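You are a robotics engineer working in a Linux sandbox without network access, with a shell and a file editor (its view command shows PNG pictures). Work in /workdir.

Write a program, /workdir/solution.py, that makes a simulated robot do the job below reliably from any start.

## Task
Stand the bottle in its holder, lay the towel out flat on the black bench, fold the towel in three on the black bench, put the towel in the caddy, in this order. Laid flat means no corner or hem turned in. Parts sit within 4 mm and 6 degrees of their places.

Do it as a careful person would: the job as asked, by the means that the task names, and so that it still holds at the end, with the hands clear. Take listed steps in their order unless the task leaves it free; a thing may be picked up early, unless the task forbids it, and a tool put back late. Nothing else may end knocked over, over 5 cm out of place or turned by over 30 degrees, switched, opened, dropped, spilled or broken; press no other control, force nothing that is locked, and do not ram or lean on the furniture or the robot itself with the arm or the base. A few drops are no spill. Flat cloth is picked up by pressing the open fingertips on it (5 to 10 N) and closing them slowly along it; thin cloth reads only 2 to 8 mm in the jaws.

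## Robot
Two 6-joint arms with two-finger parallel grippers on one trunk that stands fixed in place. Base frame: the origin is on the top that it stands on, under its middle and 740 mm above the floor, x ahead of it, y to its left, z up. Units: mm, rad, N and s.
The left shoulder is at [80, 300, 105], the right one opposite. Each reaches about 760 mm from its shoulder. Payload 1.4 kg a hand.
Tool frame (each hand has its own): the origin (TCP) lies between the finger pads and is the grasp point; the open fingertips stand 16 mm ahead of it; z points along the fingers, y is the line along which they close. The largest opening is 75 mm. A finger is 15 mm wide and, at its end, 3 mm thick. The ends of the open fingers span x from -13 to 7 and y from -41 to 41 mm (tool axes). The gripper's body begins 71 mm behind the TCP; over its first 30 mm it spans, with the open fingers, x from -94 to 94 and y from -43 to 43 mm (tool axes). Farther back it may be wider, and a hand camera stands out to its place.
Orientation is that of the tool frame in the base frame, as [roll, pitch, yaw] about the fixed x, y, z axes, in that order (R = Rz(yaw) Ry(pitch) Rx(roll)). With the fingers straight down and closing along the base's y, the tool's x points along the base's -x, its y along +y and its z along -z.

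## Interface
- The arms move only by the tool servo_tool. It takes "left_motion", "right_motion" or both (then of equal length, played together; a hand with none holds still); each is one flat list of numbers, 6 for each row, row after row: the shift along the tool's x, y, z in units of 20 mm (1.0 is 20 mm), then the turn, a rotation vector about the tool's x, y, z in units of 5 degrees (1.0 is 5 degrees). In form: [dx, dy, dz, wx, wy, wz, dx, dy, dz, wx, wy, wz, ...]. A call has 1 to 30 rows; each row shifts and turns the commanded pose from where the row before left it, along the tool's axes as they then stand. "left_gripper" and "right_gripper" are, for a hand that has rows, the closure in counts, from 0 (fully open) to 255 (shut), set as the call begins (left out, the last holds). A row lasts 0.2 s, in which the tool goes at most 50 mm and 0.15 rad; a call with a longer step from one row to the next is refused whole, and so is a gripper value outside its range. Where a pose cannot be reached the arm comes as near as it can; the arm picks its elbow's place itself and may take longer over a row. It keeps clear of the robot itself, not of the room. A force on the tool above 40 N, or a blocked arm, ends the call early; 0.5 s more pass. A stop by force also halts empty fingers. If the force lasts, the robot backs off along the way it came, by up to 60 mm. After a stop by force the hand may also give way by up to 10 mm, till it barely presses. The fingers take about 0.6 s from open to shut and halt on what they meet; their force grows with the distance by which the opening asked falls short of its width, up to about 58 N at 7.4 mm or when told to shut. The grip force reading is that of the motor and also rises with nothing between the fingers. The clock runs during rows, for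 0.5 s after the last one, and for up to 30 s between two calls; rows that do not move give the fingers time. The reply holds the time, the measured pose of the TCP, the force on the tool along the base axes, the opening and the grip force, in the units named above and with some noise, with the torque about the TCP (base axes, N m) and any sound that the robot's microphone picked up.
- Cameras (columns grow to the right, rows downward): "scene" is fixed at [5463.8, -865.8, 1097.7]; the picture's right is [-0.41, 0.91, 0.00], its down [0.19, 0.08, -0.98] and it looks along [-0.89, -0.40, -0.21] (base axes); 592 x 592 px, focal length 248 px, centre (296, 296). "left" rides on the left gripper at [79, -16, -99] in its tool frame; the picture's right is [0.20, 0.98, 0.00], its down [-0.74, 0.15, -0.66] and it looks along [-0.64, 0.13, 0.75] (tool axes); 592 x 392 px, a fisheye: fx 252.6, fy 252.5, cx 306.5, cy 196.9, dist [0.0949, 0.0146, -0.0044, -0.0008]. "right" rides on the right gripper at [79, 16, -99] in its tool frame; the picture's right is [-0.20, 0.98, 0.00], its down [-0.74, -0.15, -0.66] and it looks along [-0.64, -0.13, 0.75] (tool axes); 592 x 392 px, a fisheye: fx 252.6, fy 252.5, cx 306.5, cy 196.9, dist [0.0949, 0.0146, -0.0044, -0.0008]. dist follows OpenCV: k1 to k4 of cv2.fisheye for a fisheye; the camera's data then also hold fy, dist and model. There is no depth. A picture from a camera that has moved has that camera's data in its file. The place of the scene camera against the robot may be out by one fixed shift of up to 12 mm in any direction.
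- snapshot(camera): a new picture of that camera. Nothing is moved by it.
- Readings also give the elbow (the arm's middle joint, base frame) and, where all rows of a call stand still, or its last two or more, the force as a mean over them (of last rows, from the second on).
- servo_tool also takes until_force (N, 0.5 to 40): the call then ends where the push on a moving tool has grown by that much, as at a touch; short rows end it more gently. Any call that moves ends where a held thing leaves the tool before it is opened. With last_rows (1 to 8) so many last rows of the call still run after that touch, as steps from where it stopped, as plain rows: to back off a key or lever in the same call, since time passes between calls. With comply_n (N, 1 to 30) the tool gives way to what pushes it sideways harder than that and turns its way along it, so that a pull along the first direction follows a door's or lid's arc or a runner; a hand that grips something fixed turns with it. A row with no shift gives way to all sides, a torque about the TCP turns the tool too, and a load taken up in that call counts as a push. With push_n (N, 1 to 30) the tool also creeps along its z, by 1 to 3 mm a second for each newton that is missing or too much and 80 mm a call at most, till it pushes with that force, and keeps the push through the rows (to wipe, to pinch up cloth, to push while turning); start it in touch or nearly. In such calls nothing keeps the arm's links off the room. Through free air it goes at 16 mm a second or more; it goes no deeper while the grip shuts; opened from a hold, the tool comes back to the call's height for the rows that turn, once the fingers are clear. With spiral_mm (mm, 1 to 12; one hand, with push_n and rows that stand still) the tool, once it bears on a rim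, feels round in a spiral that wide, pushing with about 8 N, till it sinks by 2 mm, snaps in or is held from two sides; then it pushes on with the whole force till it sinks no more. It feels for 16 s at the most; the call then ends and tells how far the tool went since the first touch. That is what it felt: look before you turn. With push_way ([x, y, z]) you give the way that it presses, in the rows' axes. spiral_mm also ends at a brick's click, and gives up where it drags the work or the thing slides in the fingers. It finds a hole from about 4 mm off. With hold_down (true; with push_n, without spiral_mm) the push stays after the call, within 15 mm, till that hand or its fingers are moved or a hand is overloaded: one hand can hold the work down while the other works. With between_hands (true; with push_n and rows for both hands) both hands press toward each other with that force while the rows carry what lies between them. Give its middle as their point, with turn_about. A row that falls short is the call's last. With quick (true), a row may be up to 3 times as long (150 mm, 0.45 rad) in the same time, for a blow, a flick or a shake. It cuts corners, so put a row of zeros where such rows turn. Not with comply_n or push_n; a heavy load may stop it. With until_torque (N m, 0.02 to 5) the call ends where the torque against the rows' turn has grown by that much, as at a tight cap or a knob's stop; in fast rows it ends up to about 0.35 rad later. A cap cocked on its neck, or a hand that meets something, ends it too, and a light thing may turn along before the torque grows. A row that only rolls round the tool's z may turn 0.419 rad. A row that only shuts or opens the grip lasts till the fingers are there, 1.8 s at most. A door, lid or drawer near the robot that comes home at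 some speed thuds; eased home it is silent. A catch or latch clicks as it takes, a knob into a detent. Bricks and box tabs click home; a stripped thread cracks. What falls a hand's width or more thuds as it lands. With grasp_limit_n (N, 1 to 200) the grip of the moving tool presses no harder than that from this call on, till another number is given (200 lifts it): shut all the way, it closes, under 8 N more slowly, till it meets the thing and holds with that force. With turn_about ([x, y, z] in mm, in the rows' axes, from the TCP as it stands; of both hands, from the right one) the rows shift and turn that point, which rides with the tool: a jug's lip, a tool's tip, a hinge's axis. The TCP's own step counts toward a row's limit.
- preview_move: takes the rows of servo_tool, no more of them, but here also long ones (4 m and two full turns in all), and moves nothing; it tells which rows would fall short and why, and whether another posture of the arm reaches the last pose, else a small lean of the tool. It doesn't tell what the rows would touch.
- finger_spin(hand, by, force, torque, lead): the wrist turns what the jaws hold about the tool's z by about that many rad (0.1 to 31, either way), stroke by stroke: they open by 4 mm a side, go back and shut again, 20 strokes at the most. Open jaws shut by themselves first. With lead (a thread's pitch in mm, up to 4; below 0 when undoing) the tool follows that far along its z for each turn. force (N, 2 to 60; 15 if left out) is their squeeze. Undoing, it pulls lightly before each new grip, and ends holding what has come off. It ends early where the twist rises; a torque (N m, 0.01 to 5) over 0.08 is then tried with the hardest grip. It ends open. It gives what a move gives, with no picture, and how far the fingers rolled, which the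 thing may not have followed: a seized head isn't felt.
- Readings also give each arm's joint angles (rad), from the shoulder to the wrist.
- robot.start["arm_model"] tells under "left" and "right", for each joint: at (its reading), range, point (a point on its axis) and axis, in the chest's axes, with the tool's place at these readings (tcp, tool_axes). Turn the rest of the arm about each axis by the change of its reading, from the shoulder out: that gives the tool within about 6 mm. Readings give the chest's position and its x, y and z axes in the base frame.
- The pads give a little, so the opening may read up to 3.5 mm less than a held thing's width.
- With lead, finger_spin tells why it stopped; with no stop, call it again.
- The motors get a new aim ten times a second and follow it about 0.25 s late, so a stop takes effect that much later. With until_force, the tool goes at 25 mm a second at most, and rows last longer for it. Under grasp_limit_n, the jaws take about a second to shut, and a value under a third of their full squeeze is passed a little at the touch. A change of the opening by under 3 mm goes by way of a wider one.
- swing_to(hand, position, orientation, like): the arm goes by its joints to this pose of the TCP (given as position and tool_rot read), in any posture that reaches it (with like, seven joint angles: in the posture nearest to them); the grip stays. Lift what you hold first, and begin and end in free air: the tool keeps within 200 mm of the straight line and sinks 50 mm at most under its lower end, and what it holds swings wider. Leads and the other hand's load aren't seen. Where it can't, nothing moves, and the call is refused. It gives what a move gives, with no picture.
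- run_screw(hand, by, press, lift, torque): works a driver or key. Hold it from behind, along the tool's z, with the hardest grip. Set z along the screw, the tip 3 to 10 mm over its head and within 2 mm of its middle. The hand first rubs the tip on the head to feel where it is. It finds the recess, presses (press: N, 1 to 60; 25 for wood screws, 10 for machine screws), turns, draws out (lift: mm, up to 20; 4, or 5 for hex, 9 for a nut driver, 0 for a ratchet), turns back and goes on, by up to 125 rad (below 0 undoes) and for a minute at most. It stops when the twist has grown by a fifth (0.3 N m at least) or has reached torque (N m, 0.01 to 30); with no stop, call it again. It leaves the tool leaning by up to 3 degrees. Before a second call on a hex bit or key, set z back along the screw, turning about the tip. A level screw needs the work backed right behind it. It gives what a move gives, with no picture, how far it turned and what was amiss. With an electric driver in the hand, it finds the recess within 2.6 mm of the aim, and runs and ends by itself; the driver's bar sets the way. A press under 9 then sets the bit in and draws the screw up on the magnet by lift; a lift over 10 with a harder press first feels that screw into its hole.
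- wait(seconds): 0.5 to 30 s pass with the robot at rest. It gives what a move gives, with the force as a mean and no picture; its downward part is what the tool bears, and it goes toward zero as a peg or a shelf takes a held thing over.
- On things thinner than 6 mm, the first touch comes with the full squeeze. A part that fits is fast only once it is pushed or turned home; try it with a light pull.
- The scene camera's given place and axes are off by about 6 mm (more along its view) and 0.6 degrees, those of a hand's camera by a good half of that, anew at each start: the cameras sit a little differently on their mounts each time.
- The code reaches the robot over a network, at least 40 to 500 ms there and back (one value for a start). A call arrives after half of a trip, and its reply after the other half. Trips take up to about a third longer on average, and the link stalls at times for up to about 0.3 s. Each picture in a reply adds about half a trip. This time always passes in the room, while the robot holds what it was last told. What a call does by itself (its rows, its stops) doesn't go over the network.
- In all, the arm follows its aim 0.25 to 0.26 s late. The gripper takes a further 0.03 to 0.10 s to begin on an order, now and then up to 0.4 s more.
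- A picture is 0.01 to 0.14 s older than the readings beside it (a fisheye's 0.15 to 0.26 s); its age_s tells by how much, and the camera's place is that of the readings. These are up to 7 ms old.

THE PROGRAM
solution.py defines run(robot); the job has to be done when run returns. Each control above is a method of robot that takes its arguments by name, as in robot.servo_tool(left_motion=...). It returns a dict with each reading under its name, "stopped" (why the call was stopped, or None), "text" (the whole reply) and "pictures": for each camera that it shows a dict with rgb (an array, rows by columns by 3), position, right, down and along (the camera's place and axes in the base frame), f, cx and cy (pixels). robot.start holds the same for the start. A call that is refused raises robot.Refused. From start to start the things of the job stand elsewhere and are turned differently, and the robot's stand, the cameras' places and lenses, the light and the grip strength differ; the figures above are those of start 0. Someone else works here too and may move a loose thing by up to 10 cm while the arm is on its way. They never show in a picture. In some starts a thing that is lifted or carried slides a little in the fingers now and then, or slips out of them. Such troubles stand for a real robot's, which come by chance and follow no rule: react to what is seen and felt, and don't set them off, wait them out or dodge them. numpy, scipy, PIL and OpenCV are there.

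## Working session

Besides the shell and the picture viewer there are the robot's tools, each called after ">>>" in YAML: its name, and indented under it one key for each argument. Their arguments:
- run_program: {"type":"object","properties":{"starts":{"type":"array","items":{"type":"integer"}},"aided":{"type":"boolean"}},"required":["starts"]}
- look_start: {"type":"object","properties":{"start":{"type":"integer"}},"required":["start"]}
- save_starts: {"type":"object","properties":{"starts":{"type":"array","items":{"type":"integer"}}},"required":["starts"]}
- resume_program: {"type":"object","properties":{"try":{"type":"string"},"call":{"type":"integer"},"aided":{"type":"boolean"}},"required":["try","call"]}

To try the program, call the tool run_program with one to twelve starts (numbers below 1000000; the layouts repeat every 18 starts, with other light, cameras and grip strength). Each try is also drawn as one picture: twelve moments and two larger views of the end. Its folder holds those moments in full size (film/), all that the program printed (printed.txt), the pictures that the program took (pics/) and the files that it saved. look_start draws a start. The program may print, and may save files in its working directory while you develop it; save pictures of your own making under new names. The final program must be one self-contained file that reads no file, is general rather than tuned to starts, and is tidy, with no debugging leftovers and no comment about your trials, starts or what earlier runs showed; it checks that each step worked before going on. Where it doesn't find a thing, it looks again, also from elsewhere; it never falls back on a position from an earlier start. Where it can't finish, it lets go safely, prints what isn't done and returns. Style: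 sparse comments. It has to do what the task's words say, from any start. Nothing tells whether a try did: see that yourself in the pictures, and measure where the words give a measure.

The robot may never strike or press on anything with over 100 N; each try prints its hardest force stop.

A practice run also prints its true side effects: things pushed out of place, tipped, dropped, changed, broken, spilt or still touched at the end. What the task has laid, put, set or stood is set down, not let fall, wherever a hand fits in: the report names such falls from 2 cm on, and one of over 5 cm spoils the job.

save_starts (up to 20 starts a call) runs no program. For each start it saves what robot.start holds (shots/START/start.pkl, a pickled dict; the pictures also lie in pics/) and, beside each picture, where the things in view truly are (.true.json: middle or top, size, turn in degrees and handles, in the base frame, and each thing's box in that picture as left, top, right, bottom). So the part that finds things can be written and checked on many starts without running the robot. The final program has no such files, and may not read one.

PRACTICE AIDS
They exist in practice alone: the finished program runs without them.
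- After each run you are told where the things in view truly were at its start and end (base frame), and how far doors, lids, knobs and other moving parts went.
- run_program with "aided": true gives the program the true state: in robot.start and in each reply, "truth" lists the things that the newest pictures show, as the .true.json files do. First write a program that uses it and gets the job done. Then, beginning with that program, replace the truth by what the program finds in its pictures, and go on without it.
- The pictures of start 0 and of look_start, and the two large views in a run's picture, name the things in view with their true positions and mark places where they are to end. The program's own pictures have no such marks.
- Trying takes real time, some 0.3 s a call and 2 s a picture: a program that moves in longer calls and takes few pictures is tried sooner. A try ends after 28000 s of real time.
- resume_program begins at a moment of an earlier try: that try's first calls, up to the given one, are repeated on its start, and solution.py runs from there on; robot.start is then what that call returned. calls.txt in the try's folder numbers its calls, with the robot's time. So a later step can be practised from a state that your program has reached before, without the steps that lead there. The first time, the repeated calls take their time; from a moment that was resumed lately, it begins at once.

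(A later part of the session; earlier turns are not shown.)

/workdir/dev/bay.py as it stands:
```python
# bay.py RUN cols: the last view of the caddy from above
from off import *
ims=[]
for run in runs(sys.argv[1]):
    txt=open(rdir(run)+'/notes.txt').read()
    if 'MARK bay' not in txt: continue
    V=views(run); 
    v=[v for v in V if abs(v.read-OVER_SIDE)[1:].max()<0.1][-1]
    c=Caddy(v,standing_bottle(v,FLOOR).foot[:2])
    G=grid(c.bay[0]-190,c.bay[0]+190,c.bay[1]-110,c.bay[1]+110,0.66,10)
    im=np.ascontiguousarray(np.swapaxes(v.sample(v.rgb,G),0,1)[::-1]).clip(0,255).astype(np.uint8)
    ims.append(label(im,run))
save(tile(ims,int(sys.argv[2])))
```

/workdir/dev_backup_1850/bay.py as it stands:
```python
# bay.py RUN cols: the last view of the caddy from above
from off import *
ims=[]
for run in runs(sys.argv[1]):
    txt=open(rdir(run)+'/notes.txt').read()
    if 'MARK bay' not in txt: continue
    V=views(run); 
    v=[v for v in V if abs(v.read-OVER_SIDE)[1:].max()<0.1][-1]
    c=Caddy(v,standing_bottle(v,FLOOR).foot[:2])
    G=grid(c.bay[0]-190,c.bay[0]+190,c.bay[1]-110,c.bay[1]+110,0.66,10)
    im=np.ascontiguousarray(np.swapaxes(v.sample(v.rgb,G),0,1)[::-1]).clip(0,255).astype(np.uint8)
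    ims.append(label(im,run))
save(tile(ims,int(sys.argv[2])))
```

```bash
cd /workdir/dev; cat off.py cal.py; cat p7_run.py; cat p6_fold.py
```

```text
import pickle,sys,glob,os,json
from PIL import Image
exec(open('/workdir/dev/p1_core.py').read())
for _f in sorted(glob.glob('/workdir/dev/p[2-9]_*.py')): exec(open(_f).read())
exec(open('/workdir/dev/devlib.py').read())
def rdir(run): return glob.glob(f'/workdir/runs/{run}')[0]
def load(run,call=None,light=False):
    d=rdir(run); call=call or max(int(f.split('_')[-1][:-4]) for f in glob.glob(d+'/state_*.pkl'))
    return _load(f'{d}/state_{call}.pkl',None,light)
def log(run): return pickle.load(open(rdir(run)+'/log.pkl','rb'))
def views(run,rig=None):
    rig=rig or load(run); L=log(run); out=[]; now=L[0][2]
    for i,(n,k,r) in enumerate(L):
        if n=='snapshot':
            h=k['camera']
            if h in HANDS and h+'_joint angles' in now:
                v=View(r['pictures'][h],h,rig.arms[h],np.array(now[h+'_joint angles'])[JOINTS],now[h+'_gripper_width']); v.truth=r.get('truth'); v.i=i; v.width=now[h+'_gripper_width']; out.append(v)
        elif 'left_position' in r: now=r
    return out
def save(im,name='m'): Image.fromarray(np.clip(im,0,255).astype(np.uint8)).save(f'/workdir/pics/{name}.png')
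def tile(ims,cols):
    h=max(i.shape[0] for i in ims);w=max(i.shape[1] for i in ims)
    W=np.zeros((((len(ims)+cols-1)//cols)*h,cols*w,3))
    for k,i in enumerate(ims):
        if i.ndim==2: i=np.dstack([i]*3)
        W[(k//cols)*h:(k//cols)*h+i.shape[0],(k%cols)*w:(k%cols)*w+i.shape[1]]=i
    return W
def topdown(v,x0=60,x1=480,y0=-230,y1=230,step=0.5,z=1.0,truth=True):
    G=grid(x0,x1,y0,y1,step,z); im=np.ascontiguousarray(v.sample(v.rgb,G)[::-1,::-1]).clip(0,255).astype(np.uint8)
    px=lambda p:(int((y1-step-p[1])/step),int((x1-step-p[0])/step))
    for t in (getattr(v,'truth',None) or []) if truth else []:
        for c in t.get('own_corners',[]): cv2.circle(im,px(c),3,(0,255,0),1)
    return im
def fused(V,x0=60,x1=500,y0=-220,y1=220,step=0.8,gain=1.25):
    G=grid(x0,x1,y0,y1,step,1.5); t=0;W=0
    for v in V:
        w=(v.sample(shrunk(v.free,3),G)+1e-4)*(400*v.eye[2]/np.sum((G-v.eye)**2,2))**6; t=t+v.sample(v.rgb,G)*w[...,None]; W=W+w
    im=np.ascontiguousarray((gain*t/W[...,None])[::-1,::-1]).clip(0,255).astype(np.uint8)
    return im,(lambda p:(int((y1-step-p[1])/step),int((x1-step-p[0])/step)))
def overviews(run):
    V=views(run); return [(a,b) for a,b in zip(V,V[1:]) if b.i==a.i+1 and a.hand=='left' and b.hand=='right' and abs(a.read-OVERVIEW).max()<0.1 and abs(b.read-OVERVIEW).max()<0.1]
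def label(im,t): cv2.putText(im,str(t),(4,14),0,0.5,(255,255,255)); return im
def runs(r): return sorted((os.path.basename(d) for d in glob.glob(f'/workdir/runs/{r}_start*')),key=lambda s:int(s.split('start')[1]))
from off import *
# how far the true towel corners are from their images: per view, for flat towel
for run in [r for a in sys.argv[1:] for r in runs(a)]:
    rig=load(run,light=True); V=views(run,rig)
    print(run,'agreed',rig.calibration.agreed,'links',len(rig.calibration.links),'front',rig.site.front)
    for h in HANDS:
        e=rig.arms[h].errors; print('  ',h,e[:6]/DEG,e[6:9],e[9:12]/DEG,e[12:15],e[15:]/DEG)


# ---------------------------------------------------------------- the job

STEPS = [("stand the bottle in its holder", stand_bottle), ("lay the towel out flat", lay_flat),
         ("fold the towel in three", fold_in_three), ("put the towel in the caddy", stow)]
SETBACKS = 8


def do_job(rig, site=None, done=0):
    for _ in range(SETBACKS):
        try:
            site = site or Site(rig)
            for _, step in STEPS[done:]:
                step(rig, site)
                done += 1
            break
        except Exception as trouble:
            print(f"could not {STEPS[done][0]}: {trouble}")
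            note(traceback.format_exc())
            let_go(rig, site)
            if done and not site.in_caddy:  # after a setback on the bench, the towel is laid out anew
                done = 1
    with suppress(Trouble):
        rig.swing(dict.fromkeys(HANDS, PARKED), dict.fromkeys(HANDS, OPENING))
    print("not done: " + ", ".join(name for name, _ in STEPS[done:]) if STEPS[done:] else "all done")


# ---------------------------------------------------------------- folding and stowing

HANG_HEIGHT = 345.0
DEPTHS = [(280, 305), (180, 214), (85, 116)]  # of the towel when flat, folded once and folded twice


def folded(towel, times):
    """The towel as a Sheet if it lies neatly, folded so many times; else None."""
    least, most = DEPTHS[times]
    depth = towel.area * TOWEL
    sheet = Sheet(towel, depth) if least < depth < most else None
    note("folded", times, round(depth), sheet and round(sheet.misfit, 1))
    return sheet if sheet and sheet.misfit < 12 else None


def seen_outline(view):
    close = Towel([view])
    return close.outline[~close.hidden] if close.found else np.zeros((0, 2))


class Flap:
    """A hem in both hands on its way over the towel, toward the two opposite corners."""

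    def __init__(self, rig, corners, opposite, toward, tilt):
        self.rig, self.corners, self.opposite, self.toward, self.tilt = rig, corners, opposite, toward, tilt
        self.places = {hand: rig.pose(hand)[0][:2] for hand in HANDS}

    def inward(self, hand):
        return unit(self.opposite[other(hand)] - self.opposite[hand])

    def pose(self, hand, ahead, z, turned):
        corner = self.corners[hand]
        R = tipped(tipped(corner.axes, corner.along, 12 * DEG * turned), -self.toward, self.tilt * turned)
        return eased(self.rig.arms[hand], (at(self.places[hand] + self.toward * ahead, z), R))

    def go(self, *steps, pace=20):
        """Go through steps of (way ahead of the hands' places, height, share of the hands' tilt)."""
        self.rig.move({hand: [self.pose(hand, *step) for step in steps] for hand in HANDS}, pace, still=1)

    def aim(self, short):
        """Set the hands' places this far short of the opposite corners, which the pinch may have drawn along."""
        check_hold(self.rig)
        for hand in HANDS:
            outline, sides = seen_outline(self.rig.look(hand)), [-self.toward * 150, self.inward(hand) * TOWEL]
            note("moved", hand, meeting(outline, meeting(outline, self.opposite[hand], sides, 45), sides) - self.opposite[hand]); tw(self.rig, 'aim')
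            self.opposite[hand] = meeting(outline, meeting(outline, self.opposite[hand], sides, 45), sides)
        across = left_of(self.inward("left"))
        self.toward = across * np.sign(across @ self.toward)
        self.places = {hand: self.opposite[hand] + 16 * self.inward(hand) - short * self.toward for hand in HANDS}

    def excess(self, hand, depth):
        """By how much the towel is still deeper than this, on one hand's side."""
        offsets = seen_outline(self.rig.look(hand)) - self.opposite[hand] + self.toward * depth / 2
        band = offsets[abs(offsets @ self.inward(hand) - 45) < 25] @ self.toward
        fold, edge = band[band < 0], band[band > 0]
        return np.median(edge) - np.median(fold) - depth if min(len(fold), len(edge)) > 15 else 0

    def draw_on(self, depth):
        """Draw the flap on till the fold, which rolls half as fast, leaves the towel this deep."""
        for most in (24, 12):
            more = {hand: np.clip(1.6 * self.excess(hand, depth), 0, most) for hand in HANDS}
            note("more", more)
            if max(more.values()) < 5:
                break
            self.places = {hand: place + self.toward * more[hand] for hand, place in self.places.items()}
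            self.go((0, 24, 1))


def fold_over(rig, site, sheet, away):
    """Roll the near hem two thirds across the towel, or the far hem back onto the fold."""
    ends, opposite = ((0, 1), (3, 2))[::1 if away else -1]
    short, tilt, height = (152, 36, 14) if away else (39, 42, 20)
    corners = hem_grips(rig, [sheet.tip(k) for k in ends])
    if not corners:
        return slide(rig, sheet.towel, site.home + sheet.axes[0] * (TOWEL / 2 - sheet.half[0]), -sheet.yaw)
    take_hem(rig, corners, 30)
    toward = sheet.axes[0] * (1 if away else -1)
    flap = Flap(rig, corners, dict(zip(HANDS, map(sheet.meeting, opposite))), toward, tilt * DEG)
    flap.go((-8, 22, 0), (-4, 42, 0), (42, 45, 0.2))
    flap.aim(short)
    flap.go((-35, 42, 0.65), (0, height + 14, 1))
    if away:
        flap.draw_on(207)
    flap.go((6, height, 1))
    tw(rig, 'over')
    release(rig, 16)
    flap.go((26, height + 3, 1), pace=12)
    lift_off(rig, HANDS, 90)


def fold(rig, site, times):
    """Bring the towel to so many folds, from one fewer."""
    for _ in range(4):
        sheet = folded(site.towel, times - 1)
        if not sheet:
            break
        try:
            note("ACT fold", times)
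            fold_over(rig, site, sheet, times == 1)
        except Trouble as trouble:
            print("folding:", trouble)
            let_go(rig, site)
        if folded(see_towel(rig, site), times):
            return
    raise Trouble("the towel is not neatly folded")


def fold_in_three(rig, site):
    fold(rig, site, 1)
    fold(rig, site, 2)


def find_caddy(rig, site):
    """The caddy, found from the bottle that stands in it."""
    for view in look_round(rig, [OVER_SIDE], [site.main]):
        bottle = standing_bottle(view, FLOOR)
        if bottle is not None:
            site.holder, caddy = bottle.foot[:2], Caddy(view, bottle.foot[:2])
            note("caddy", caddy.bay, round(heading(caddy.axes[0]) / DEG, 1), round(caddy.strength, 3))
            ends = np.array([[at(caddy.bay + x * caddy.axes[0], FLOOR) for x in (-170, 170)]])
            if caddy.strength > 0.04 and view.sample(view.free, ends).min() > 0.5:
                return caddy
    raise Trouble("the caddy is not to be seen")


def hanging(rig, hand, place, z, body, tilt=0):
    """The hand's pose on the end of a strip that runs from it toward body."""
    R = facing(heading(body) + SIDE[hand] * np.pi / 2)
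    return eased(rig.arms[hand], (at(place, z), tipped(R, body, tilt * DEG)), body)


def lift_strip(rig, hand, place, body, floor=0):
    """Pinch the folded towel at one end, through all layers, and lift it till it hangs."""
    pinch(rig, {hand: (place, hanging(rig, hand, place, 0, body, 7)[1])}, floor + 1)
    route = [hanging(rig, hand, place + body * ahead, z, body, tilt)
             for ahead, z, tilt in ((0, 30, 7), (35, 120, 20), (85, 240, 42), (115, HANG_HEIGHT, 52))]
    rig.move({hand: route}, 24, still=2)
    check_hold(rig)
    return route[-1]


def take_strip(rig, hand, strip):
    """Take the folded towel from the bench. Gives the hand's pose and the way that the strip ran."""
    body = -SIDE[hand] * strip.axes[1]
    place = strip.centre - body * (TOWEL / 2 - 12)
    hover(rig, {hand: (place, hanging(rig, hand, place, 0, body)[1])}, 80, 50)
    close = Towel([rig.look(hand)])
    if not close.found:
        raise Trouble("the towel is not where it was")
    along, across = ((close.outline - place) @ axis for axis in (body, left_of(body)))
    end, sides = along[(abs(across) < 25) & (along < 60)], across[(along > 5) & (along < 45)]
    note("end", len(end) and np.median(end), len(sides) and (sides.min(), sides.max()))
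    if not (len(end) and len(sides)) or abs(np.median(end) + 12) > 12 or abs(sides.min() + sides.max()) > 24:
        raise Trouble("the towel is not where it was")
    place = place + body * (np.median(end) + 12) + left_of(body) * (sides.min() + sides.max()) / 2
    return lift_strip(rig, hand, place, body), body


def take_back(rig, site, caddy, cloth):
    """Take a badly laid towel out of the caddy by its near end, and hang it over the bench."""
    hand, inside = site.main, cloth[(abs(cloth) < [165, 70]).all(1)]
    end = inside[inside[:, 0] < np.percentile(inside[:, 0], 0.5) + 24].mean(0) if len(inside) else np.zeros(2)
    if end[0] > -50:
        raise Trouble("the towel cannot be pinched in the caddy")
    place = caddy.bay + np.clip(end * [1, 1.25], [-132, -56], [0, 56]) @ caddy.axes
    hover(rig, {hand: (place, hanging(rig, hand, place, 0, caddy.axes[0])[1])}, 150, 50)
    pose, body = lift_strip(rig, hand, place, caddy.axes[0], FLOOR), np.array([0, -SIDE[hand]])
    over_bench = hanging(rig, hand, site.home + [35, 0] - body * 20, HANG_HEIGHT, body, 52)
    rig.move({hand: circling(rig.arms[hand], pose, over_bench)}, 24, still=2)
    return over_bench, body


def see_tail(rig, site, body):
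    """Look at the hanging strip with the other hand, and tell how far its lower end is to the left."""
    rig.swing({site.helper: ACROSS}, {site.helper: 0}, still=4)
    tip = rig.pose(site.main)[0]
    view, plane = rig.look(site.helper), grid(-180, 181, 0, 170, 2.0)[..., :2]
    points = at(tip[:2] + body * 12, 0) + plane @ np.array([at(left_of(body), 0), UP])
    patches = blobs(redness(view.sample(view.rgb, points)) > 0.33, 300)
    if not patches:
        raise Trouble("the towel does not hang from the fingers")
    across, z = plane[tuple(max(patches, key=len).T[::-1])].T
    tail = across[z < z.min() + 70]
    note("tail", tail.min(), tail.max(), z.min(), tip)
    if np.ptp(tail) > 125 or not 240 < tip[2] - z.min() < 325:
        raise Trouble("the towel has come unfolded")
    return (tail.min() + tail.max()) / 2


def lay_in(rig, site, caddy, pose, skew):
    """Draw the hanging strip over the large bay's far wall, which takes out any twist, and lay it in."""
    hand, body = site.main, caddy.axes[0]
    path = ((197, HANG_HEIGHT, 52), (192, 292, 52), (160, 275, 52), (118, 268, 48), (62, 228, 42),
            (0, 165, 30), (-58, 100, 18), (-106, 45, 8), (-130, 16, 0))
    route = [hanging(rig, hand, caddy.bay + body * ahead - left_of(body) * skew * min(1, z / 275), z, body, tilt)
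             for ahead, z, tilt in path]
    rig.swing({site.helper: ASIDE})
    rig.move({hand: circling(rig.arms[hand], pose, route[0])}, 24, still=5)
    check_hold(rig)
    tw(rig, 'hang')
    bottle = standing_bottle(rig.look(hand), FLOOR)
    note("holder", bottle and bottle.foot, caddy.holder)
    if bottle is not None and norm(bottle.foot[:2] - caddy.holder) > 15:
        raise Trouble("the caddy is not where it was")
    rig.move({hand: route[1:2]}, 15, still=3, exact=True)
    note("aim", route[1][0], rig.pose(hand)[0]); tw(rig, 'aim')
    rig.move({hand: route[2:]}, 15, still=1)
    note("end", route[-1][0], rig.pose(hand)[0]); tw(rig, 'in')
    release(rig, 22)
    lift_off(rig, [hand], 130)


def cloth_at(caddy):
    """Points of the towel in and round the caddy's large bay, along and across it."""
    view = caddy.view
    red = np.vstack(blobs((redness(blur(view.rgb, 0.7)) > 0.36) & view.free, 200) + [np.zeros((0, 2))])
    points = (view.ground(red, FLOOR + 8)[:, :2] - caddy.bay) @ caddy.axes.T
    return points[(abs(points) < [260, 150]).all(1)]


def fills_bay(cloth):
    """Whether these points are those of a neat strip that lies within the bay's walls."""
    low, high = np.percentile(cloth, [0.2, 99.8], 0)
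    box = cv2.minAreaRect(cloth.astype(np.float32))
    width, length = sorted(box[1])
    ragged = max(norm(cloth - corner).min() for corner in cv2.boxPoints(box))
    note("bay", low, high, round(length), round(width), round(ragged))
    return (np.maximum(-low, high) < [176, 82]).all() and length > 270 and 70 < width < 135 and ragged < 30


def stow(rig, site):
    """Put the folded towel into the caddy. If it lies badly twice, it is brought back to the bench."""
    laid = 0
    for tries in range(6):
        caddy = find_caddy(rig, site)
        cloth = cloth_at(caddy)
        site.in_caddy = len(cloth) > 500
        tw(rig, 'look'); mark(rig, 'bay' if site.in_caddy else 'caddy')
        if site.in_caddy and fills_bay(cloth):
            return
        strip = not site.in_caddy and folded(see_towel(rig, site) if tries else site.towel, 2)
        if tries == 5 or not (site.in_caddy or strip):
            break
        try:
            note("ACT stow" if strip else "ACT back")
            pose, body = take_strip(rig, site.main, strip) if strip else take_back(rig, site, caddy, cloth)
            tw(rig, 'lifted')
            if laid == 2:
                raise Trouble("the towel has to be folded anew")
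            lay_in(rig, site, caddy, pose, see_tail(rig, site, body))
            laid += 1
        except Trouble as trouble:
            print("stowing:", trouble)
            let_go(rig, site)
    raise Trouble("the towel does not lie folded in the caddy")
```

```bash
cd /workdir/dev; cat p4_cloth.py p5_flat.py
```

```text
# ---------------------------------------------------------------- handling cloth

def hover(rig, spots, height, width):
    """Bring the fingertips over these (place, tool axes)."""
    rig.swing({hand: rig.arms[hand].solve(eased(rig.arms[hand], (at(p, height), R))) for hand, (p, R) in spots.items()},
              dict.fromkeys(spots, width), still=1)


def approachable(rig, spots, height, slack):
    """Whether the hands can come down on these (place, tool axes) from a height."""
    try:
        return rig.clear({hand: [eased(rig.arms[hand], (at(p, height), R)), (at(p, 5), R)]
                          for hand, (p, R) in spots.items()}, slack)
    except Trouble:
        return False


def press(rig, spots, newtons, strokes=None, height=0):
    """Set the fingertips down at these (place, tool axes), then draw them through the strokes' shifts."""
    rig.move({hand: [(at(p, height + 18), R)] for hand, (p, R) in spots.items()}, 20, still=1)
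    aims = {hand: p + np.clip(p - rig.pose(hand)[0][:2], -8, 8) for hand, (p, R) in spots.items()}
    down = rig.plan({hand: [(at(aims[hand], height - 1), R)] for hand, (_, R) in spots.items()}, 10)
    strokes = strokes or dict.fromkeys(spots, [0])
    along = down and rig.plan({hand: [(at(aims[hand] + shift, height - 1), R) for shift in strokes[hand]]
                               for hand, (_, R) in spots.items()}, 7, {hand: down[hand][-1] for hand in spots})
    if not along:
        raise Trouble("a place on the towel is out of reach")
    pressed = {hand: [rig.arms[hand].pushing(q, -UP * newtons[hand]) for q in down[hand][-1:] * 2 + along[hand]]
               for hand in spots}
    rig.play({hand: down[hand] + pressed[hand] for hand in spots}, still=1)


def lift_off(rig, hands, height=45):
    """Take the push off without sliding, and rise."""
    poses = {hand: rig.pose(hand) for hand in hands}
    rig.move({hand: [raised(pose, 4), eased(rig.arms[hand], (at(pose[0], height), pose[1]))]
              for hand, pose in poses.items()}, 20)


def holding(rig, hand):
    return 0.25 < rig.width(hand) < 20


def check_hold(rig):
    if not all(holding(rig, hand) for hand in rig.laden):
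        raise Trouble("the towel is not in the fingers")


def pinch(rig, spots, height=0):
    press(rig, spots, dict.fromkeys(spots, 7), height=height)
    rig.grip(dict.fromkeys(spots, 0), 8, grasp_limit_n=200)
    rig.laden = set(spots)
    note("pinched", [rig.width(hand) for hand in spots])
    check_hold(rig)


def release(rig, width):
    rig.grip(dict.fromkeys(rig.laden, width))
    rig.laden = set()


def upright_joints(arm, point):
    return arm.solve(eased(arm, (point, facing(heading(point[:2] - arm.base), 10 * DEG))))


def lower_towel(rig, site):
    """Bring the pinched towel back over the free bench and down onto it."""
    poses = {hand: rig.pose(hand) for hand in rig.laden}
    for hand, (point, R) in poses.items():
        if point[1] * SIDE[hand] > 300 and point[2] > 35:
            arm = rig.arms[hand]
            place = arm.base + unit(point[:2] - arm.base) * max(300, norm(point[:2] - arm.base))
            up = eased(arm, (at(place, HANG_HEIGHT), R))
            sweep = heading(site.home - arm.base) - heading(place - arm.base)
            back = eased(arm, (at(site.home, HANG_HEIGHT), turn(UP * sweep) @ R))
            rig.move({hand: [up] + circling(arm, up, back)})
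            poses[hand] = back
    if max(point[2] for point, _ in poses.values()) > 35:
        bounds = [190, -190], [min(site.front - 170, 330), 190]
        lows = {hand: (at(np.clip(point[:2], *bounds), 25), R) for hand, (point, R) in poses.items()}
        try:
            rig.move({hand: [eased(rig.arms[hand], low)] for hand, low in lows.items()}, 24)
        except Trouble:
            rig.swing({hand: upright_joints(rig.arms[hand], point) for hand, (point, _) in lows.items()}, pace=24)
    rig.laden = set()


def see_towel(rig, site):
    """The towel from above, with more views for as long as a part of it is hidden."""
    rig.swing(dict.fromkeys(HANDS, OVERVIEW), dict.fromkeys(HANDS, 0), still=2)
    site.views = [rig.look(hand) for hand in HANDS]
    rig.laden = {view.hand for view in site.views if holding(rig, view.hand) and red_in_fingers(view)}
    if rig.laden:
        raise Trouble("the towel clings to the fingers")
    towel, more = Towel(site.views), look_round(rig, [OVER_MIDDLE])
    while not towel.whole() and len(site.views) < 8:
        site.views.append(next(more))
        towel = Towel(site.views)
    tw(rig, 'look'); mark(rig, 'look')
    if towel.area < 0.08:
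        raise Trouble("the towel is not to be seen on the bench")
    site.towel = towel
    return towel


def work_axes(arm, place, yaw, lean):
    """Tool axes about this heading for work at a place on the bench, or None."""
    for swerve in (0, 15, -15, 35, -35):
        for leant in (lean, min(33, lean + 10), max(3, lean - 7)):
            R = facing(yaw + swerve * DEG, leant * DEG)
            joints = [arm.solve((at(place, z), R), margin=0.06) for z in (0, 25)]
            reached = all(q is not None for q in joints) and norm(place - arm.base) > 160 + leant
            if reached and arm.mast_gap(joints[0]) > 8:
                return R
    return None


class Corner:
    """A corner of the towel, and how a hand pinches the hem beside it."""

    def __init__(self, tip, outward, toward):
        self.tip, self.outward, self.axes = tip, outward, None
        side = np.sign(left_of(-outward) @ toward)
        self.along, self.inward = (way(heading(-outward) + k * side * 45 * DEG) for k in (1, -1))
        self.yaw = heading(toward) + np.clip(wrapped(heading(self.along) - heading(toward)), -0.3, 0.3)

    def place(self):
        return self.tip + 14 * self.along + 8 * self.inward


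def spots_of(corners):
    return {hand: (corner.place(), corner.axes) for hand, corner in corners.items()}


def hem_grips(rig, ends):
    """For the two (tip, outward) ends of a hem, each hand's Corner; None if the hands cannot take them."""
    ends = sorted(ends, key=lambda end: -end[0][1])
    span = ends[1][0] - ends[0][0]
    if abs(span[1]) < 0.45 * norm(span):
        return None
    corners = {hand: Corner(*end, span * SIDE[hand]) for hand, end in zip(HANDS, ends)}
    least = np.interp(norm(span) - 28, [100, 150, 210, 265], [29, 22, 14, 7])
    for more in ((0, 0), (6, 6), (-6, 12), (12, -6), (12, 12), (20, 20)):
        for (hand, corner), extra in zip(corners.items(), more):
            corner.axes = work_axes(rig.arms[hand], corner.place(), corner.yaw, min(33, least + extra))
        if all(corner.axes is not None for corner in corners.values()) and approachable(rig, spots_of(corners), 70, 8):
            return corners
    return None


def take_hem(rig, corners, within=35):
    """Pinch a hem at both ends, after a close look at each."""
    hover(rig, spots_of(corners), 70, 40)
    for hand, corner in corners.items():
        tip = Towel([rig.look(hand)]).tip_near(corner.tip, corner.outward, within)
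        note("corner", hand, corner.tip, tip)
        if tip is None:
            raise Trouble("the towel's corner is not where it was")
        corner.tip = tip
    pinch(rig, spots_of(corners))


def within_reach(rig, hand, place):
    for centre, room in ((rig.arms[hand].base, 175), (0, 125)):
        place = centre + unit(place - centre) * max(room, norm(place - centre))
    return place


def hands_for(place):
    return HANDS if place[1] > 0 else HANDS[::-1]


def stroke(rig, tracks, newtons):
    """Draw shut fingers over the towel, each hand along its places. Tells whether the arms had room for it."""
    starts, ends, shifts = {}, {}, {}
    for hand, places in tracks.items():
        arm, places = rig.arms[hand], np.array([within_reach(rig, hand, place) for place in places])
        apart = np.array(tracks.get(other(hand), 3 * places - 2 * arm.base)) - places
        radial = heading(places.mean(0) - arm.base)
        yaw = radial + np.clip(wrapped(heading(apart.mean(0)) - radial), -1, 1)
        lean = np.clip(norm(places - arm.base).min() - 170, 3, np.interp(norm(apart).min(), [130, 270], [28, 10]))
        R = eased(arm, (at(max(places, key=lambda p: norm(p - arm.base)), 18), facing(yaw, lean * DEG)))[1]
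        starts[hand], ends[hand] = ((p - R[:2, 0] * min(5, lean / 2), R) for p in places[[0, -1]])
        shifts[hand] = places[1:] - places[0]
    if not (approachable(rig, starts, 50, 6) and approachable(rig, ends, 20, 3)):
        return False
    hover(rig, starts, 50, 0)
    press(rig, starts, newtons, shifts)
    note("stroked", {hand: (np.array(tracks[hand]).round().astype(int).tolist(), rig.pose(hand)[0]) for hand in tracks})
    lift_off(rig, tracks, 30)
    rig.grip(dict.fromkeys(tracks, 30), 2)  # cloth can wedge itself between shut fingers
    lift_off(rig, tracks, 90)
    return True


# ---------------------------------------------------------------- laying the towel flat

ROUNDS = 24


def pair(x, half, z, lean):
    """Both hands' poses on a hem that runs across the bench."""
    return {hand: (np.array([x, SIDE[hand] * half, z]), facing(-SIDE[hand] * 90 * DEG, lean * DEG)) for hand in HANDS}


def move_pair(rig, poses, pace=30, still=0):
    rig.move({hand: [eased(rig.arms[hand], pose[hand]) for pose in poses] for hand in HANDS}, pace, still=still)


def pull_taut(rig, x):
    """Raise the pinched hem and part the hands until it holds them back. Gives half their distance."""
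    reached = min(norm(rig.pose("left")[0] - rig.pose("right")[0]) / 2, 130)
    move_pair(rig, [{hand: raised(rig.pose(hand), 25) for hand in HANDS},
                    pair(x, reached, 70, np.interp(reached, [60, 110], [32, 18]))], 20)
    for half in [half for half in (103, 118, 133, 148) if half > reached + 5]:
        move_pair(rig, [pair(x, half, 70, 18)], 10, still=2)
        reached = (rig.pose("left")[0][1] - rig.pose("right")[0][1]) / 2
        if reached < half - 8:
            break
    check_hold(rig)
    return reached


def spread(rig, site, corners):
    """Hang the towel taut from one hem and lay it down, trailing toward the robot."""
    take_hem(rig, corners)
    left, right = corners["left"], corners["right"]
    flipped = left_of(right.tip - left.tip) @ (left.inward + right.inward) < 0
    x, near = np.clip((left.tip[0] + right.tip[0]) / 2, 240, 380), np.clip(site.front - 285, 152, 175)
    half, run = pull_taut(rig, x) + 4, min(375, site.front + 20 - near)
    lean = np.interp(half, [80, 100, 135], [28, 20, 9])
    move_pair(rig, [pair((x + near + run) / 2, half, 190, lean + 5), pair(near + run, half, 315, lean)], still=2)
    path = [(run, 0, np.interp(run, [265, 380], [240, 295])), (265, 0, 240), (140, 0, 130), (30, 4, 25), (0, 7, 8)]
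    move_pair(rig, [pair(near + ahead, half - slack, z, lean) for ahead, slack, z in path], 24, still=1)
    note("laid", "flipped" if flipped else "straight", round(half), round(lean)); tw(rig, 'laid')
    release(rig, 16 if flipped else 36)
    if flipped:
        move_pair(rig, [pair(near - 18, half - 4, 10, lean)], 10)
    lift_off(rig, HANDS, 110)


def wipe_out(rig, sheet, gap):
    """Wipe a turned-over hem outward, along the weave, while the other hand holds the towel."""
    parts = sheet.axes @ gap.inward
    k = int(abs(parts[1]) > 2 * abs(parts[0]))
    into = sheet.axes[k] * np.sign(parts[k])
    line = np.clip(sheet.local(gap.edge), 11 - sheet.half, sheet.half - 11)
    line[k] = -np.sign(parts[k]) * sheet.half[k]
    rim = sheet.point(line)
    start = rim + into * max((gap.edge + gap.inward * (gap.depth - 6) - rim) @ into, 28)
    aside = -sheet.axes[1 - k] * np.sign(line[1 - k])
    for offset in (0, 40, 80):
        for distance in (230, 270):
            held = rim + into * distance + aside * offset
            for hand in hands_for(1.5 * start - held):
                tracks = {hand: [start, rim - into * 25], other(hand): [held, held]}
                if stroke(rig, tracks, {hand: 1.5, other(hand): 7}):
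                    return
    raise Trouble("an edge of the towel is out of reach")


def flatten(rig, sheet, gap):
    """Open the fingers on the towel: the inner one holds it while the outer one sweeps a raised edge down."""
    place, opening = gap.edge + gap.inward * (gap.depth + 6), 2 * gap.depth + 12
    for hand in hands_for(place):
        arm = rig.arms[hand]
        radial = heading(place - arm.base)
        R = work_axes(arm, place, radial + wrapped(heading(gap.inward) + np.pi / 2 - radial, np.pi), 4)
        if R is None:
            continue
        spots = {hand: (place, tipped(R, -gap.inward, 4 * DEG))}
        if approachable(rig, spots, 50, 10):
            hover(rig, spots, 50, 0)
            press(rig, spots, {hand: 4})
            point, R = arm.pose(rig.aim(hand))
            rig.move({hand: [(point - at(gap.inward, 0) * opening * 0.6, R)]}, 20, {hand: opening}, still=1)
            return lift_off(rig, [hand])
    raise Trouble("an edge of the towel is out of reach")


def drag(rig, towel, centre):
    """Draw the towel by its leading side toward this place."""
    points = PLANE[shrunk(towel.mask, 18)][::50, :2]
    for ahead in (60, 0, -60) if len(points) else ():
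        start = points[np.argmin(norm(points - towel.centre - unit(centre - towel.centre) * ahead))]
        for hand in hands_for(start):
            if stroke(rig, {hand: [start, start + centre - towel.centre]}, {hand: 2}):
                return
    raise Trouble("the towel is out of reach")


def slide(rig, towel, centre, angle):
    """Slide the towel's middle to this place with both hands, turning it by the angle."""
    shift, steps = centre - towel.centre, np.linspace(0, 1, 2 + int(abs(angle) / 0.3))
    room = PLANE[shrunk(towel.mask, 28)][::20, :2] - towel.centre
    for ahead in (50 * unit(shift)[0] * (abs(angle) < 0.5), 0, 50) if len(room) else ():
        tracks = {}
        for hand in HANDS:
            grip = room[np.argmin(norm(room - [ahead, 0] - SIDE[hand] * 110 * way(np.pi / 2 - angle / 2)))]
            tracks[hand] = np.array([towel.centre + shift * t + turn(UP * angle * t)[:2, :2] @ grip for t in steps])
            tracks[hand][-1] += 6 * unit(tracks[hand][-1] - tracks[hand][-2])
        if stroke(rig, tracks, dict.fromkeys(HANDS, 2)):
            return
    drag(rig, towel, centre)


def misplaced(rig, site, sheet, slack=0):
    room = min(norm(corner - rig.arms[hand].base) for hand, corner in zip(HANDS, sheet.corners))
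    beyond = sheet.towel.outline[:, 0].max() - min(site.front + 1, 500)
    return max(162 - room, beyond, abs(sheet.yaw) / DEG - 9, abs(sheet.centre[1]) - 40) > slack


def open_out(rig, site, towel, misses):
    """Lay a crumpled towel out from its best hem that has not just failed, or bring it where the hands have room."""
    hems, away = towel.hems()[misses:8], norm(towel.centre - site.home)
    for quality, *ends in hems:
        if (quality < 0.5 * hems[0][0] and away > 40) or (misses and away > 100):
            break
        corners = hem_grips(rig, [(towel.outline[i], outward) for _, i, outward in ends])
        if corners:
            return spread(rig, site, corners)
    note("drag", towel.centre)
    drag(rig, towel, site.home)


def lay_anew(rig, site, sheet):
    """Lay a mostly open towel again from a sound hem, turning that to the far side if need be. Tells whether it did."""
    near, right, far, left = map(sheet.worst, range(4))
    note("sides", np.array([near, right, far, left]))
    if min(near, far) > 45 and min(left, right) < 0.6 * min(near, far):
        angle = (np.pi / 2 if right < left else -np.pi / 2) - sheet.yaw
        slide(rig, sheet.towel, np.minimum(site.home, [site.front - 175, 0]), angle)
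        return False
    corners = hem_grips(rig, [sheet.tip(k) for k in ((0, 1) if far > max(45, near) else (2, 3))])
    if corners:
        spread(rig, site, corners)
    else:
        slide(rig, sheet.towel, site.home, -sheet.yaw)
    return bool(corners)


class Smoothing:
    """What has been tried on the towel's faults since it was last laid, and what is left to try."""

    def __init__(self):
        self.treated, self.slides, self.allowance = [], 0, 12

    def failures(self, sheet, gap):
        return sum(norm(gap.edge - sheet.centre - place) < 50 and gap.depth > 0.7 * before
                   for place, before in self.treated)

    def remedy(self, sheet, gap, rolled):
        """The next thing to do about a fault, or None."""
        if gap.depth < 20:
            remedies = [flatten] if gap.depth < 10.5 else [flatten, wipe_out, flatten]
        else:
            remedies = [wipe_out] * 2 if sheet.local(gap.edge)[0] < -50 and (rolled or gap.depth < 38) else []
        return (remedies[self.failures(sheet, gap):] + [None])[0]

    def choose(self, sheet):
        """The next (remedy, fault): no fault if the towel is flat, no remedy if it has to be laid anew."""
        faults = sheet.faults()
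        rolled = [gap for gap in faults if gap.depth > 20 and gap.inward @ sheet.axes[0] > 0.9]
        options = [(self.remedy(sheet, gap, rolled), gap) for gap in rolled + faults]
        options = [(remedy, gap) for remedy, gap in options if remedy or gap.depth > self.allowance]
        return min(options, key=lambda option: option[0] is flatten, default=(None, None))

    def advance(self, rig, site, sheet):
        """Do the next thing that the towel needs. Tells whether it needed nothing."""
        remedy, gap = self.choose(sheet)
        if gap and not remedy:
            note("ACT again", round(gap.depth))
            if lay_anew(rig, site, sheet):
                self.treated, self.slides, self.allowance = [], 0, min(16, self.allowance + 2)
        elif self.slides < 3 and misplaced(rig, site, sheet, 15 if gap else 0):
            self.slides += 1
            note("ACT slide", sheet.centre, round(sheet.yaw / DEG))
            slide(rig, sheet.towel, site.home + sheet.towel.centre - sheet.centre, -sheet.yaw)
        elif gap:
            note("ACT", remedy.__name__.split("_")[0], round(gap.depth), gap.edge)
            self.treated.append((gap.edge - sheet.centre, gap.depth))
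            remedy(rig, sheet, gap)
        else:
            note("ACT flat")
            return True
        return False


def lay_flat(rig, site):
    smoothing, misses = Smoothing(), 0
    for _ in range(ROUNDS):
        try:
            towel = see_towel(rig, site)
            if misses == 3:  # left as it lies, the towel would lead to the same miss again
                note("ACT stir")
                slide(rig, towel, site.home, 15 * DEG)
            elif towel.area < 0.6:
                smoothing = Smoothing()
                note("ACT open")
                open_out(rig, site, towel, misses)
            elif smoothing.advance(rig, site, Sheet(towel)):
                return
            misses = 0
        except Trouble as trouble:
            print("laying the towel out:", trouble)
            let_go(rig, site)
            misses += 1
            if misses > 5:
                break
    raise Trouble("the towel does not lie flat")
```

```bash
cd /workdir/dev; python3 cal.py 078 2>&1 | head -60; cat devlib.py | head -80
```

```text
078_start100 agreed 1535 links 58 front 490.0
   left [ 1.2 -0.7 -1.2 -2.4  2.  -3.6] [-4.4  3.4  1.3] [-0.2 -0.   0.2] [-1.  -2.3  1.7] [-0.2 -0.  -0.1]
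   right [-0.2 -0.7 -1.3  0.6  1.9  2.2] [-2.3  0.7  3.7] [-0.1 -0.7  0.1] [1.  2.3 0.4] [ 0.3  0.  -0. ]
078_start101 agreed 1845 links 61 front 474.0
   left [-0.7  0.7 -1.4  3.8 -0.5 -1.2] [2.6 1.8 2. ] [-0.  -0.2  0. ] [ 1.1  1.7 -3.3] [ 0.  -1.1  0.1]
   right [ 0.8 -0.3 -1.5  1.6  0.2  2.4] [1.3 0.3 1.4] [-0.  -0.1  0.2] [-1.1 -1.7  0.1] [ 0.  -0.3  0.1]
078_start104 agreed 1583 links 58 front 486.0
   left [ 0.3 -0.1 -0.9 -1.3 -1.1  1. ] [0.6 3.4 1.1] [ 0.1 -0.3 -0.2] [-0.6  0.3  2.3] [ 0.1 -0.9 -0. ]
   right [-0.5  0.3 -1.1  1.1  1.6 -0.9] [-8.1 -2.6 -3.4] [-0.3 -0.6 -0. ] [ 0.6 -0.3  1.5] [ 0.4 -0.7 -0.1]
078_start105 agreed 724 links 38 front 470.0
   left [ 1.8  0.2 -1.   1.3  0.4 -2.9] [3.5 0.2 7.1] [-0.1 -0.3  0.2] [-0.4  0.8  0.9] [-0.4 -0.8 -0.2]
   right [ 1.2  0.   0.4  7.3  0.7 -0.5] [-1.9  0.4  1.7] [-1.   0.1 -0.1] [ 0.4 -0.8  6. ] [ 1.5 -0.   0.1]
078_start106 agreed 1752 links 61 front 478.0
   left [-1.   0.6 -0.4  1.6 -0.4  0.4] [ 2.5 -2.7 -1.6] [ 0.2 -0.4  0.1] [ 1.  -0.3 -0.1] [-0.2 -1.4  0.1]
   right [ 0.5 -0.  -1.2  0.2 -1.  -1.1] [-0.2  0.7 -0. ] [-0.1 -0.1 -0.1] [-1.   0.3  0.3] [ 0.1 -0.7  0.1]
078_start110 agreed 2276 links 57 front 658.0
   left [ 0.6 -0.6 -1.  -2.3 -1.2 -0.7] [-2.4  1.  -1.8] [-0.5 -0.3  0. ] [-1.1 -0.4  3. ] [ 0.1 -0.6 -0.1]
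   right [-0.9  0.5 -1.5  1.8  1.  -2.7] [2.8 3.  2.8] [-0.1 -0.2 -0.3] [ 1.1  0.4 -1.7] [-0.1 -1.2 -0.1]
078_start112 agreed 1885 links 59 front 540.0
   left [-0.4 -0.4 -1.3 -1.  -1.4 -1.7] [ 6.  -3.1 -5.3] [ 0.5 -0.5  0.2] [ 0.5 -0.1  2.6] [ 0.1 -0.5  0. ]
   right [ 0.4 -0.2 -1.1 -1.4  2.  -0.4] [ 2.3  3.6 -0.8] [ 0.2 -0.4 -0.2] [-0.5  0.1  2.2] [ 0.2 -0.6  0. ]
078_start113 agreed 2244 links 58 front 642.0
   left [ 0.3 -0.  -1.6  2.2 -0.8 -0.8] [ 0.1  1.1 -0.1] [-0.1 -0.4  0. ] [-0.5  1.  -3.9] [-0.3 -0.7 -0. ]
   right [-0.5  0.3 -1.5  4.1 -0.4  1.3] [1.5 3.2 1.8] [-0.1 -0.4 -0. ] [ 0.5 -1.  -3. ] [-0.2 -0.9 -0.1]
078_start114 agreed 2054 links 62 front 554.0
   left [-0.1  0.3 -2.2 -4.2 -0.6 -0.4] [-4.4  2.7  7.8] [-0.   0.1 -0.1] [-0.3  2.6  6.5] [-0.  -0.5  0. ]
   right [-0.5  0.3 -1.9 -1.7  2.3  4.1] [-2.7  0.6 -1.4] [ 0.3 -0.   0.3] [ 0.3 -2.6  4.2] [ 0.2 -0.5 -0.1]
078_start115 agreed 1449 links 60 front 432.0
   left [-0.4  0.1 -1.1  0.3 -1.6  1.4] [-8.5  5.2  4.2] [ 0.2 -0.4 -0.3] [ 0.1  2.9 -0.9] [-0.  -0.9  0. ]
   right [-0.3 -0.1 -1.2  1.  -0.4  4.4] [1.5 1.  1.5] [ 0.  -0.1  0.3] [-0.1 -2.9  1.2] [ 0.  -0.7 -0. ]
078_start116 agreed 1640 links 55 front 488.0
   left [ 0.2 -0.3 -1.8 -1.6 -1.7  3.8] [ 3.2 -0.5  0.2] [ 0.  -0.1 -0.3] [-0.7  3.   3.7] [ 0.1 -0.2 -0. ]
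   right [-0.8  0.5 -1.3  0.8  0.2 -0.9] [-1.1  1.6 -1.9] [ 0.4  0.1 -0.1] [ 0.7 -3.   0.4] [ 0.1 -1.1 -0.1]
078_start117 agreed 1383 links 56 front 478.0
   left [-0.7 -0.1 -1.3  1.7 -3.   1.4] [ 3.   4.5 -8.1] [-0.  -0.3 -0.3] [ 0.3  2.5 -0.9] [ 0.  -0.4  0.1]
   right [-0.2 -0.1 -0.4  1.  -0.4 -0.3] [-3.2 -0.8 -1.8] [ 0.2 -0.3 -0. ] [-0.3 -2.5 -0.3] [ 0.1 -0.9 -0. ]


import pickle, time, os, traceback, gzip
np.set_printoptions(precision=1,suppress=True,linewidth=170)
RIG=[]
def note(*a):
    print(f'#{RIG[0].robot.n()} t={RIG[0].now["clock"]}',*a,file=open('notes.txt','a'))
class Spy:
    def __init__(s,robot,offset=0):
        s._r=robot; s.start=robot.start; s.Refused=robot.Refused; s.log=[('start',{},robot.start)]; s.offset=offset
    def n(s): return len(s.log)-1+s.offset
    def __getattr__(s,name):
        def f(**kw):
            t=time.time(); r=getattr(s._r,name)(**kw); r['_real']=time.time()-t; r['_sent']=dict(RIG[0].sent) if RIG else None; s.log.append((name,kw,r))
            if r.get('stopped'): note('   [stopped]',r['stopped'])
            for l in r.get('text','').split('\n') if name!='preview_move' else ():
                if 'out of reach' in l: note('   [short]',l)
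            return r
        return f
def thing(rig,name,key='centre'):
    for _,_,r in rig.robot.log[::-1]:
        for t in r.get('truth') or []:
            if name in t['name'] and key in t: return t
def show(rig,h,tag=''):
    p,R=rig.pose(h); print(f'#{rig.robot.n()} t={rig.now["clock"]} {tag} {h} tip',p,'z',(R[:,2]*100),'F',rig.force(h),'w',rig.width(h),rig.now[h+'_gripper_force'])
def tw(rig,tag=''):
    t=thing(rig,'towel')
    if t: note(tag,'TOWEL',np.array(t['own_corners']).astype(int).tolist(),'open',t['lies_open'],'top',t['top_z'])
    return t
class _P(pickle.Pickler):
    def persistent_id(s,o):
        if isinstance(o,Spy): return 'SPY'
        if isinstance(o,type) and globals().get(o.__name__) is o: return o.__name__
        if isinstance(o,np.ndarray) and o.shape==GRAIN.shape[:2] or isinstance(o,Towel): return 'NONE'
def _load(path,spy,light=False):
    class U(pickle.Unpickler):
        def persistent_load(s,k): return spy if k=='SPY' else None if k=='NONE' else globals()[k]
    rig=U(open(path,'rb')).load()
    if 'aim' in rig.__dict__:
        aim=rig.__dict__.pop('aim'); rig.sent={h:aim[h]-(rig.arms[h].error(aim[h])-rig.arms[h].errors[:6]) for h in HANDS}
    for v in (rig.calibration.views if rig.calibration else [])+list(getattr(getattr(rig,'site',None),'views',[])):
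        if 'rgb' in v.__dict__: v.raw=v.__dict__.pop('rgb')
    if not hasattr(rig,'laden'): rig.laden=set()
    if hasattr(rig,'site'): rig.site.home=np.array([min(rig.site.front - TOWEL / 2 - 6, 305), 0])
    old=not hasattr(rig.arms['left'],'tint')
    for a in rig.arms.values() if old else (): a.tint=np.ones(3,np.float32)
    if rig.calibration and not light:
        rig.calibration.grains=[bench_grain(v) for v in rig.calibration.views]
        if old: balance(rig)
    return rig
def mark(rig,tag=''):
    note('MARK',tag)
    _P(open(f'state_{rig.robot.n()}.pkl','wb'),4).dump(rig)
def run(robot):
    if 'STATE' in globals():
        spy=Spy(robot,1000); rig=_load(STATE,spy); rig.stage='any'; rig.now=spy.wait(seconds=0.5) if 0 else robot.wait(seconds=0.5); rig.sent={h:rig.read(h) for h in HANDS}; rig.adrift=set(HANDS)
    elif robot.start.get('clock',0)>0:
        import glob,re
        best=None
        for f in sorted(glob.glob('/workdir/runs/*/notes.txt'))[::-1]:
            for m in re.finditer(r'#(\d+) t=([\d.]+) MARK (\w*)',open(f).read()):
                if abs(float(m[2])-robot.start["clock"])<4 and best is None:
                    spy=Spy(robot,int(m[1])); rig=_load(os.path.dirname(f)+f'/state_{m[1]}.pkl',spy)
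                    if 'left_position' not in robot.start or all(abs(np.array(rig.now[h+'_joint angles'])-robot.start[h+'_joint angles']).max()<0.01 for h in HANDS): best=f,m[1],m[3]
        if best is None: print("NO STATE",robot.start["clock"],list(robot.start),robot.start.get("left_joint angles")); return
        if 'left_position' in robot.start: rig.now=robot.start
        rig.stage=best[2]; print('from',best[0].split('/')[3],*best[1:],file=open('notes.txt','a'))
    else: spy=Spy(robot); rig=Rig(spy); rig.stage=None
    RIG.append(rig)
    try: go(rig)
    except Trouble as t: print('TROUBLE',t); note(traceback.format_exc())
    except Exception: print(traceback.format_exc()[-600:])
    finally:
        pickle.dump(spy.log,open('log.pkl','wb')); mark(rig,'end')
        note('real time in calls',round(sum(r.get('_real',0) for _,_,r in spy.log)))
```

```bash
cd /workdir/dev; python3 bay.py 078 3
```

```text
(no output)
```

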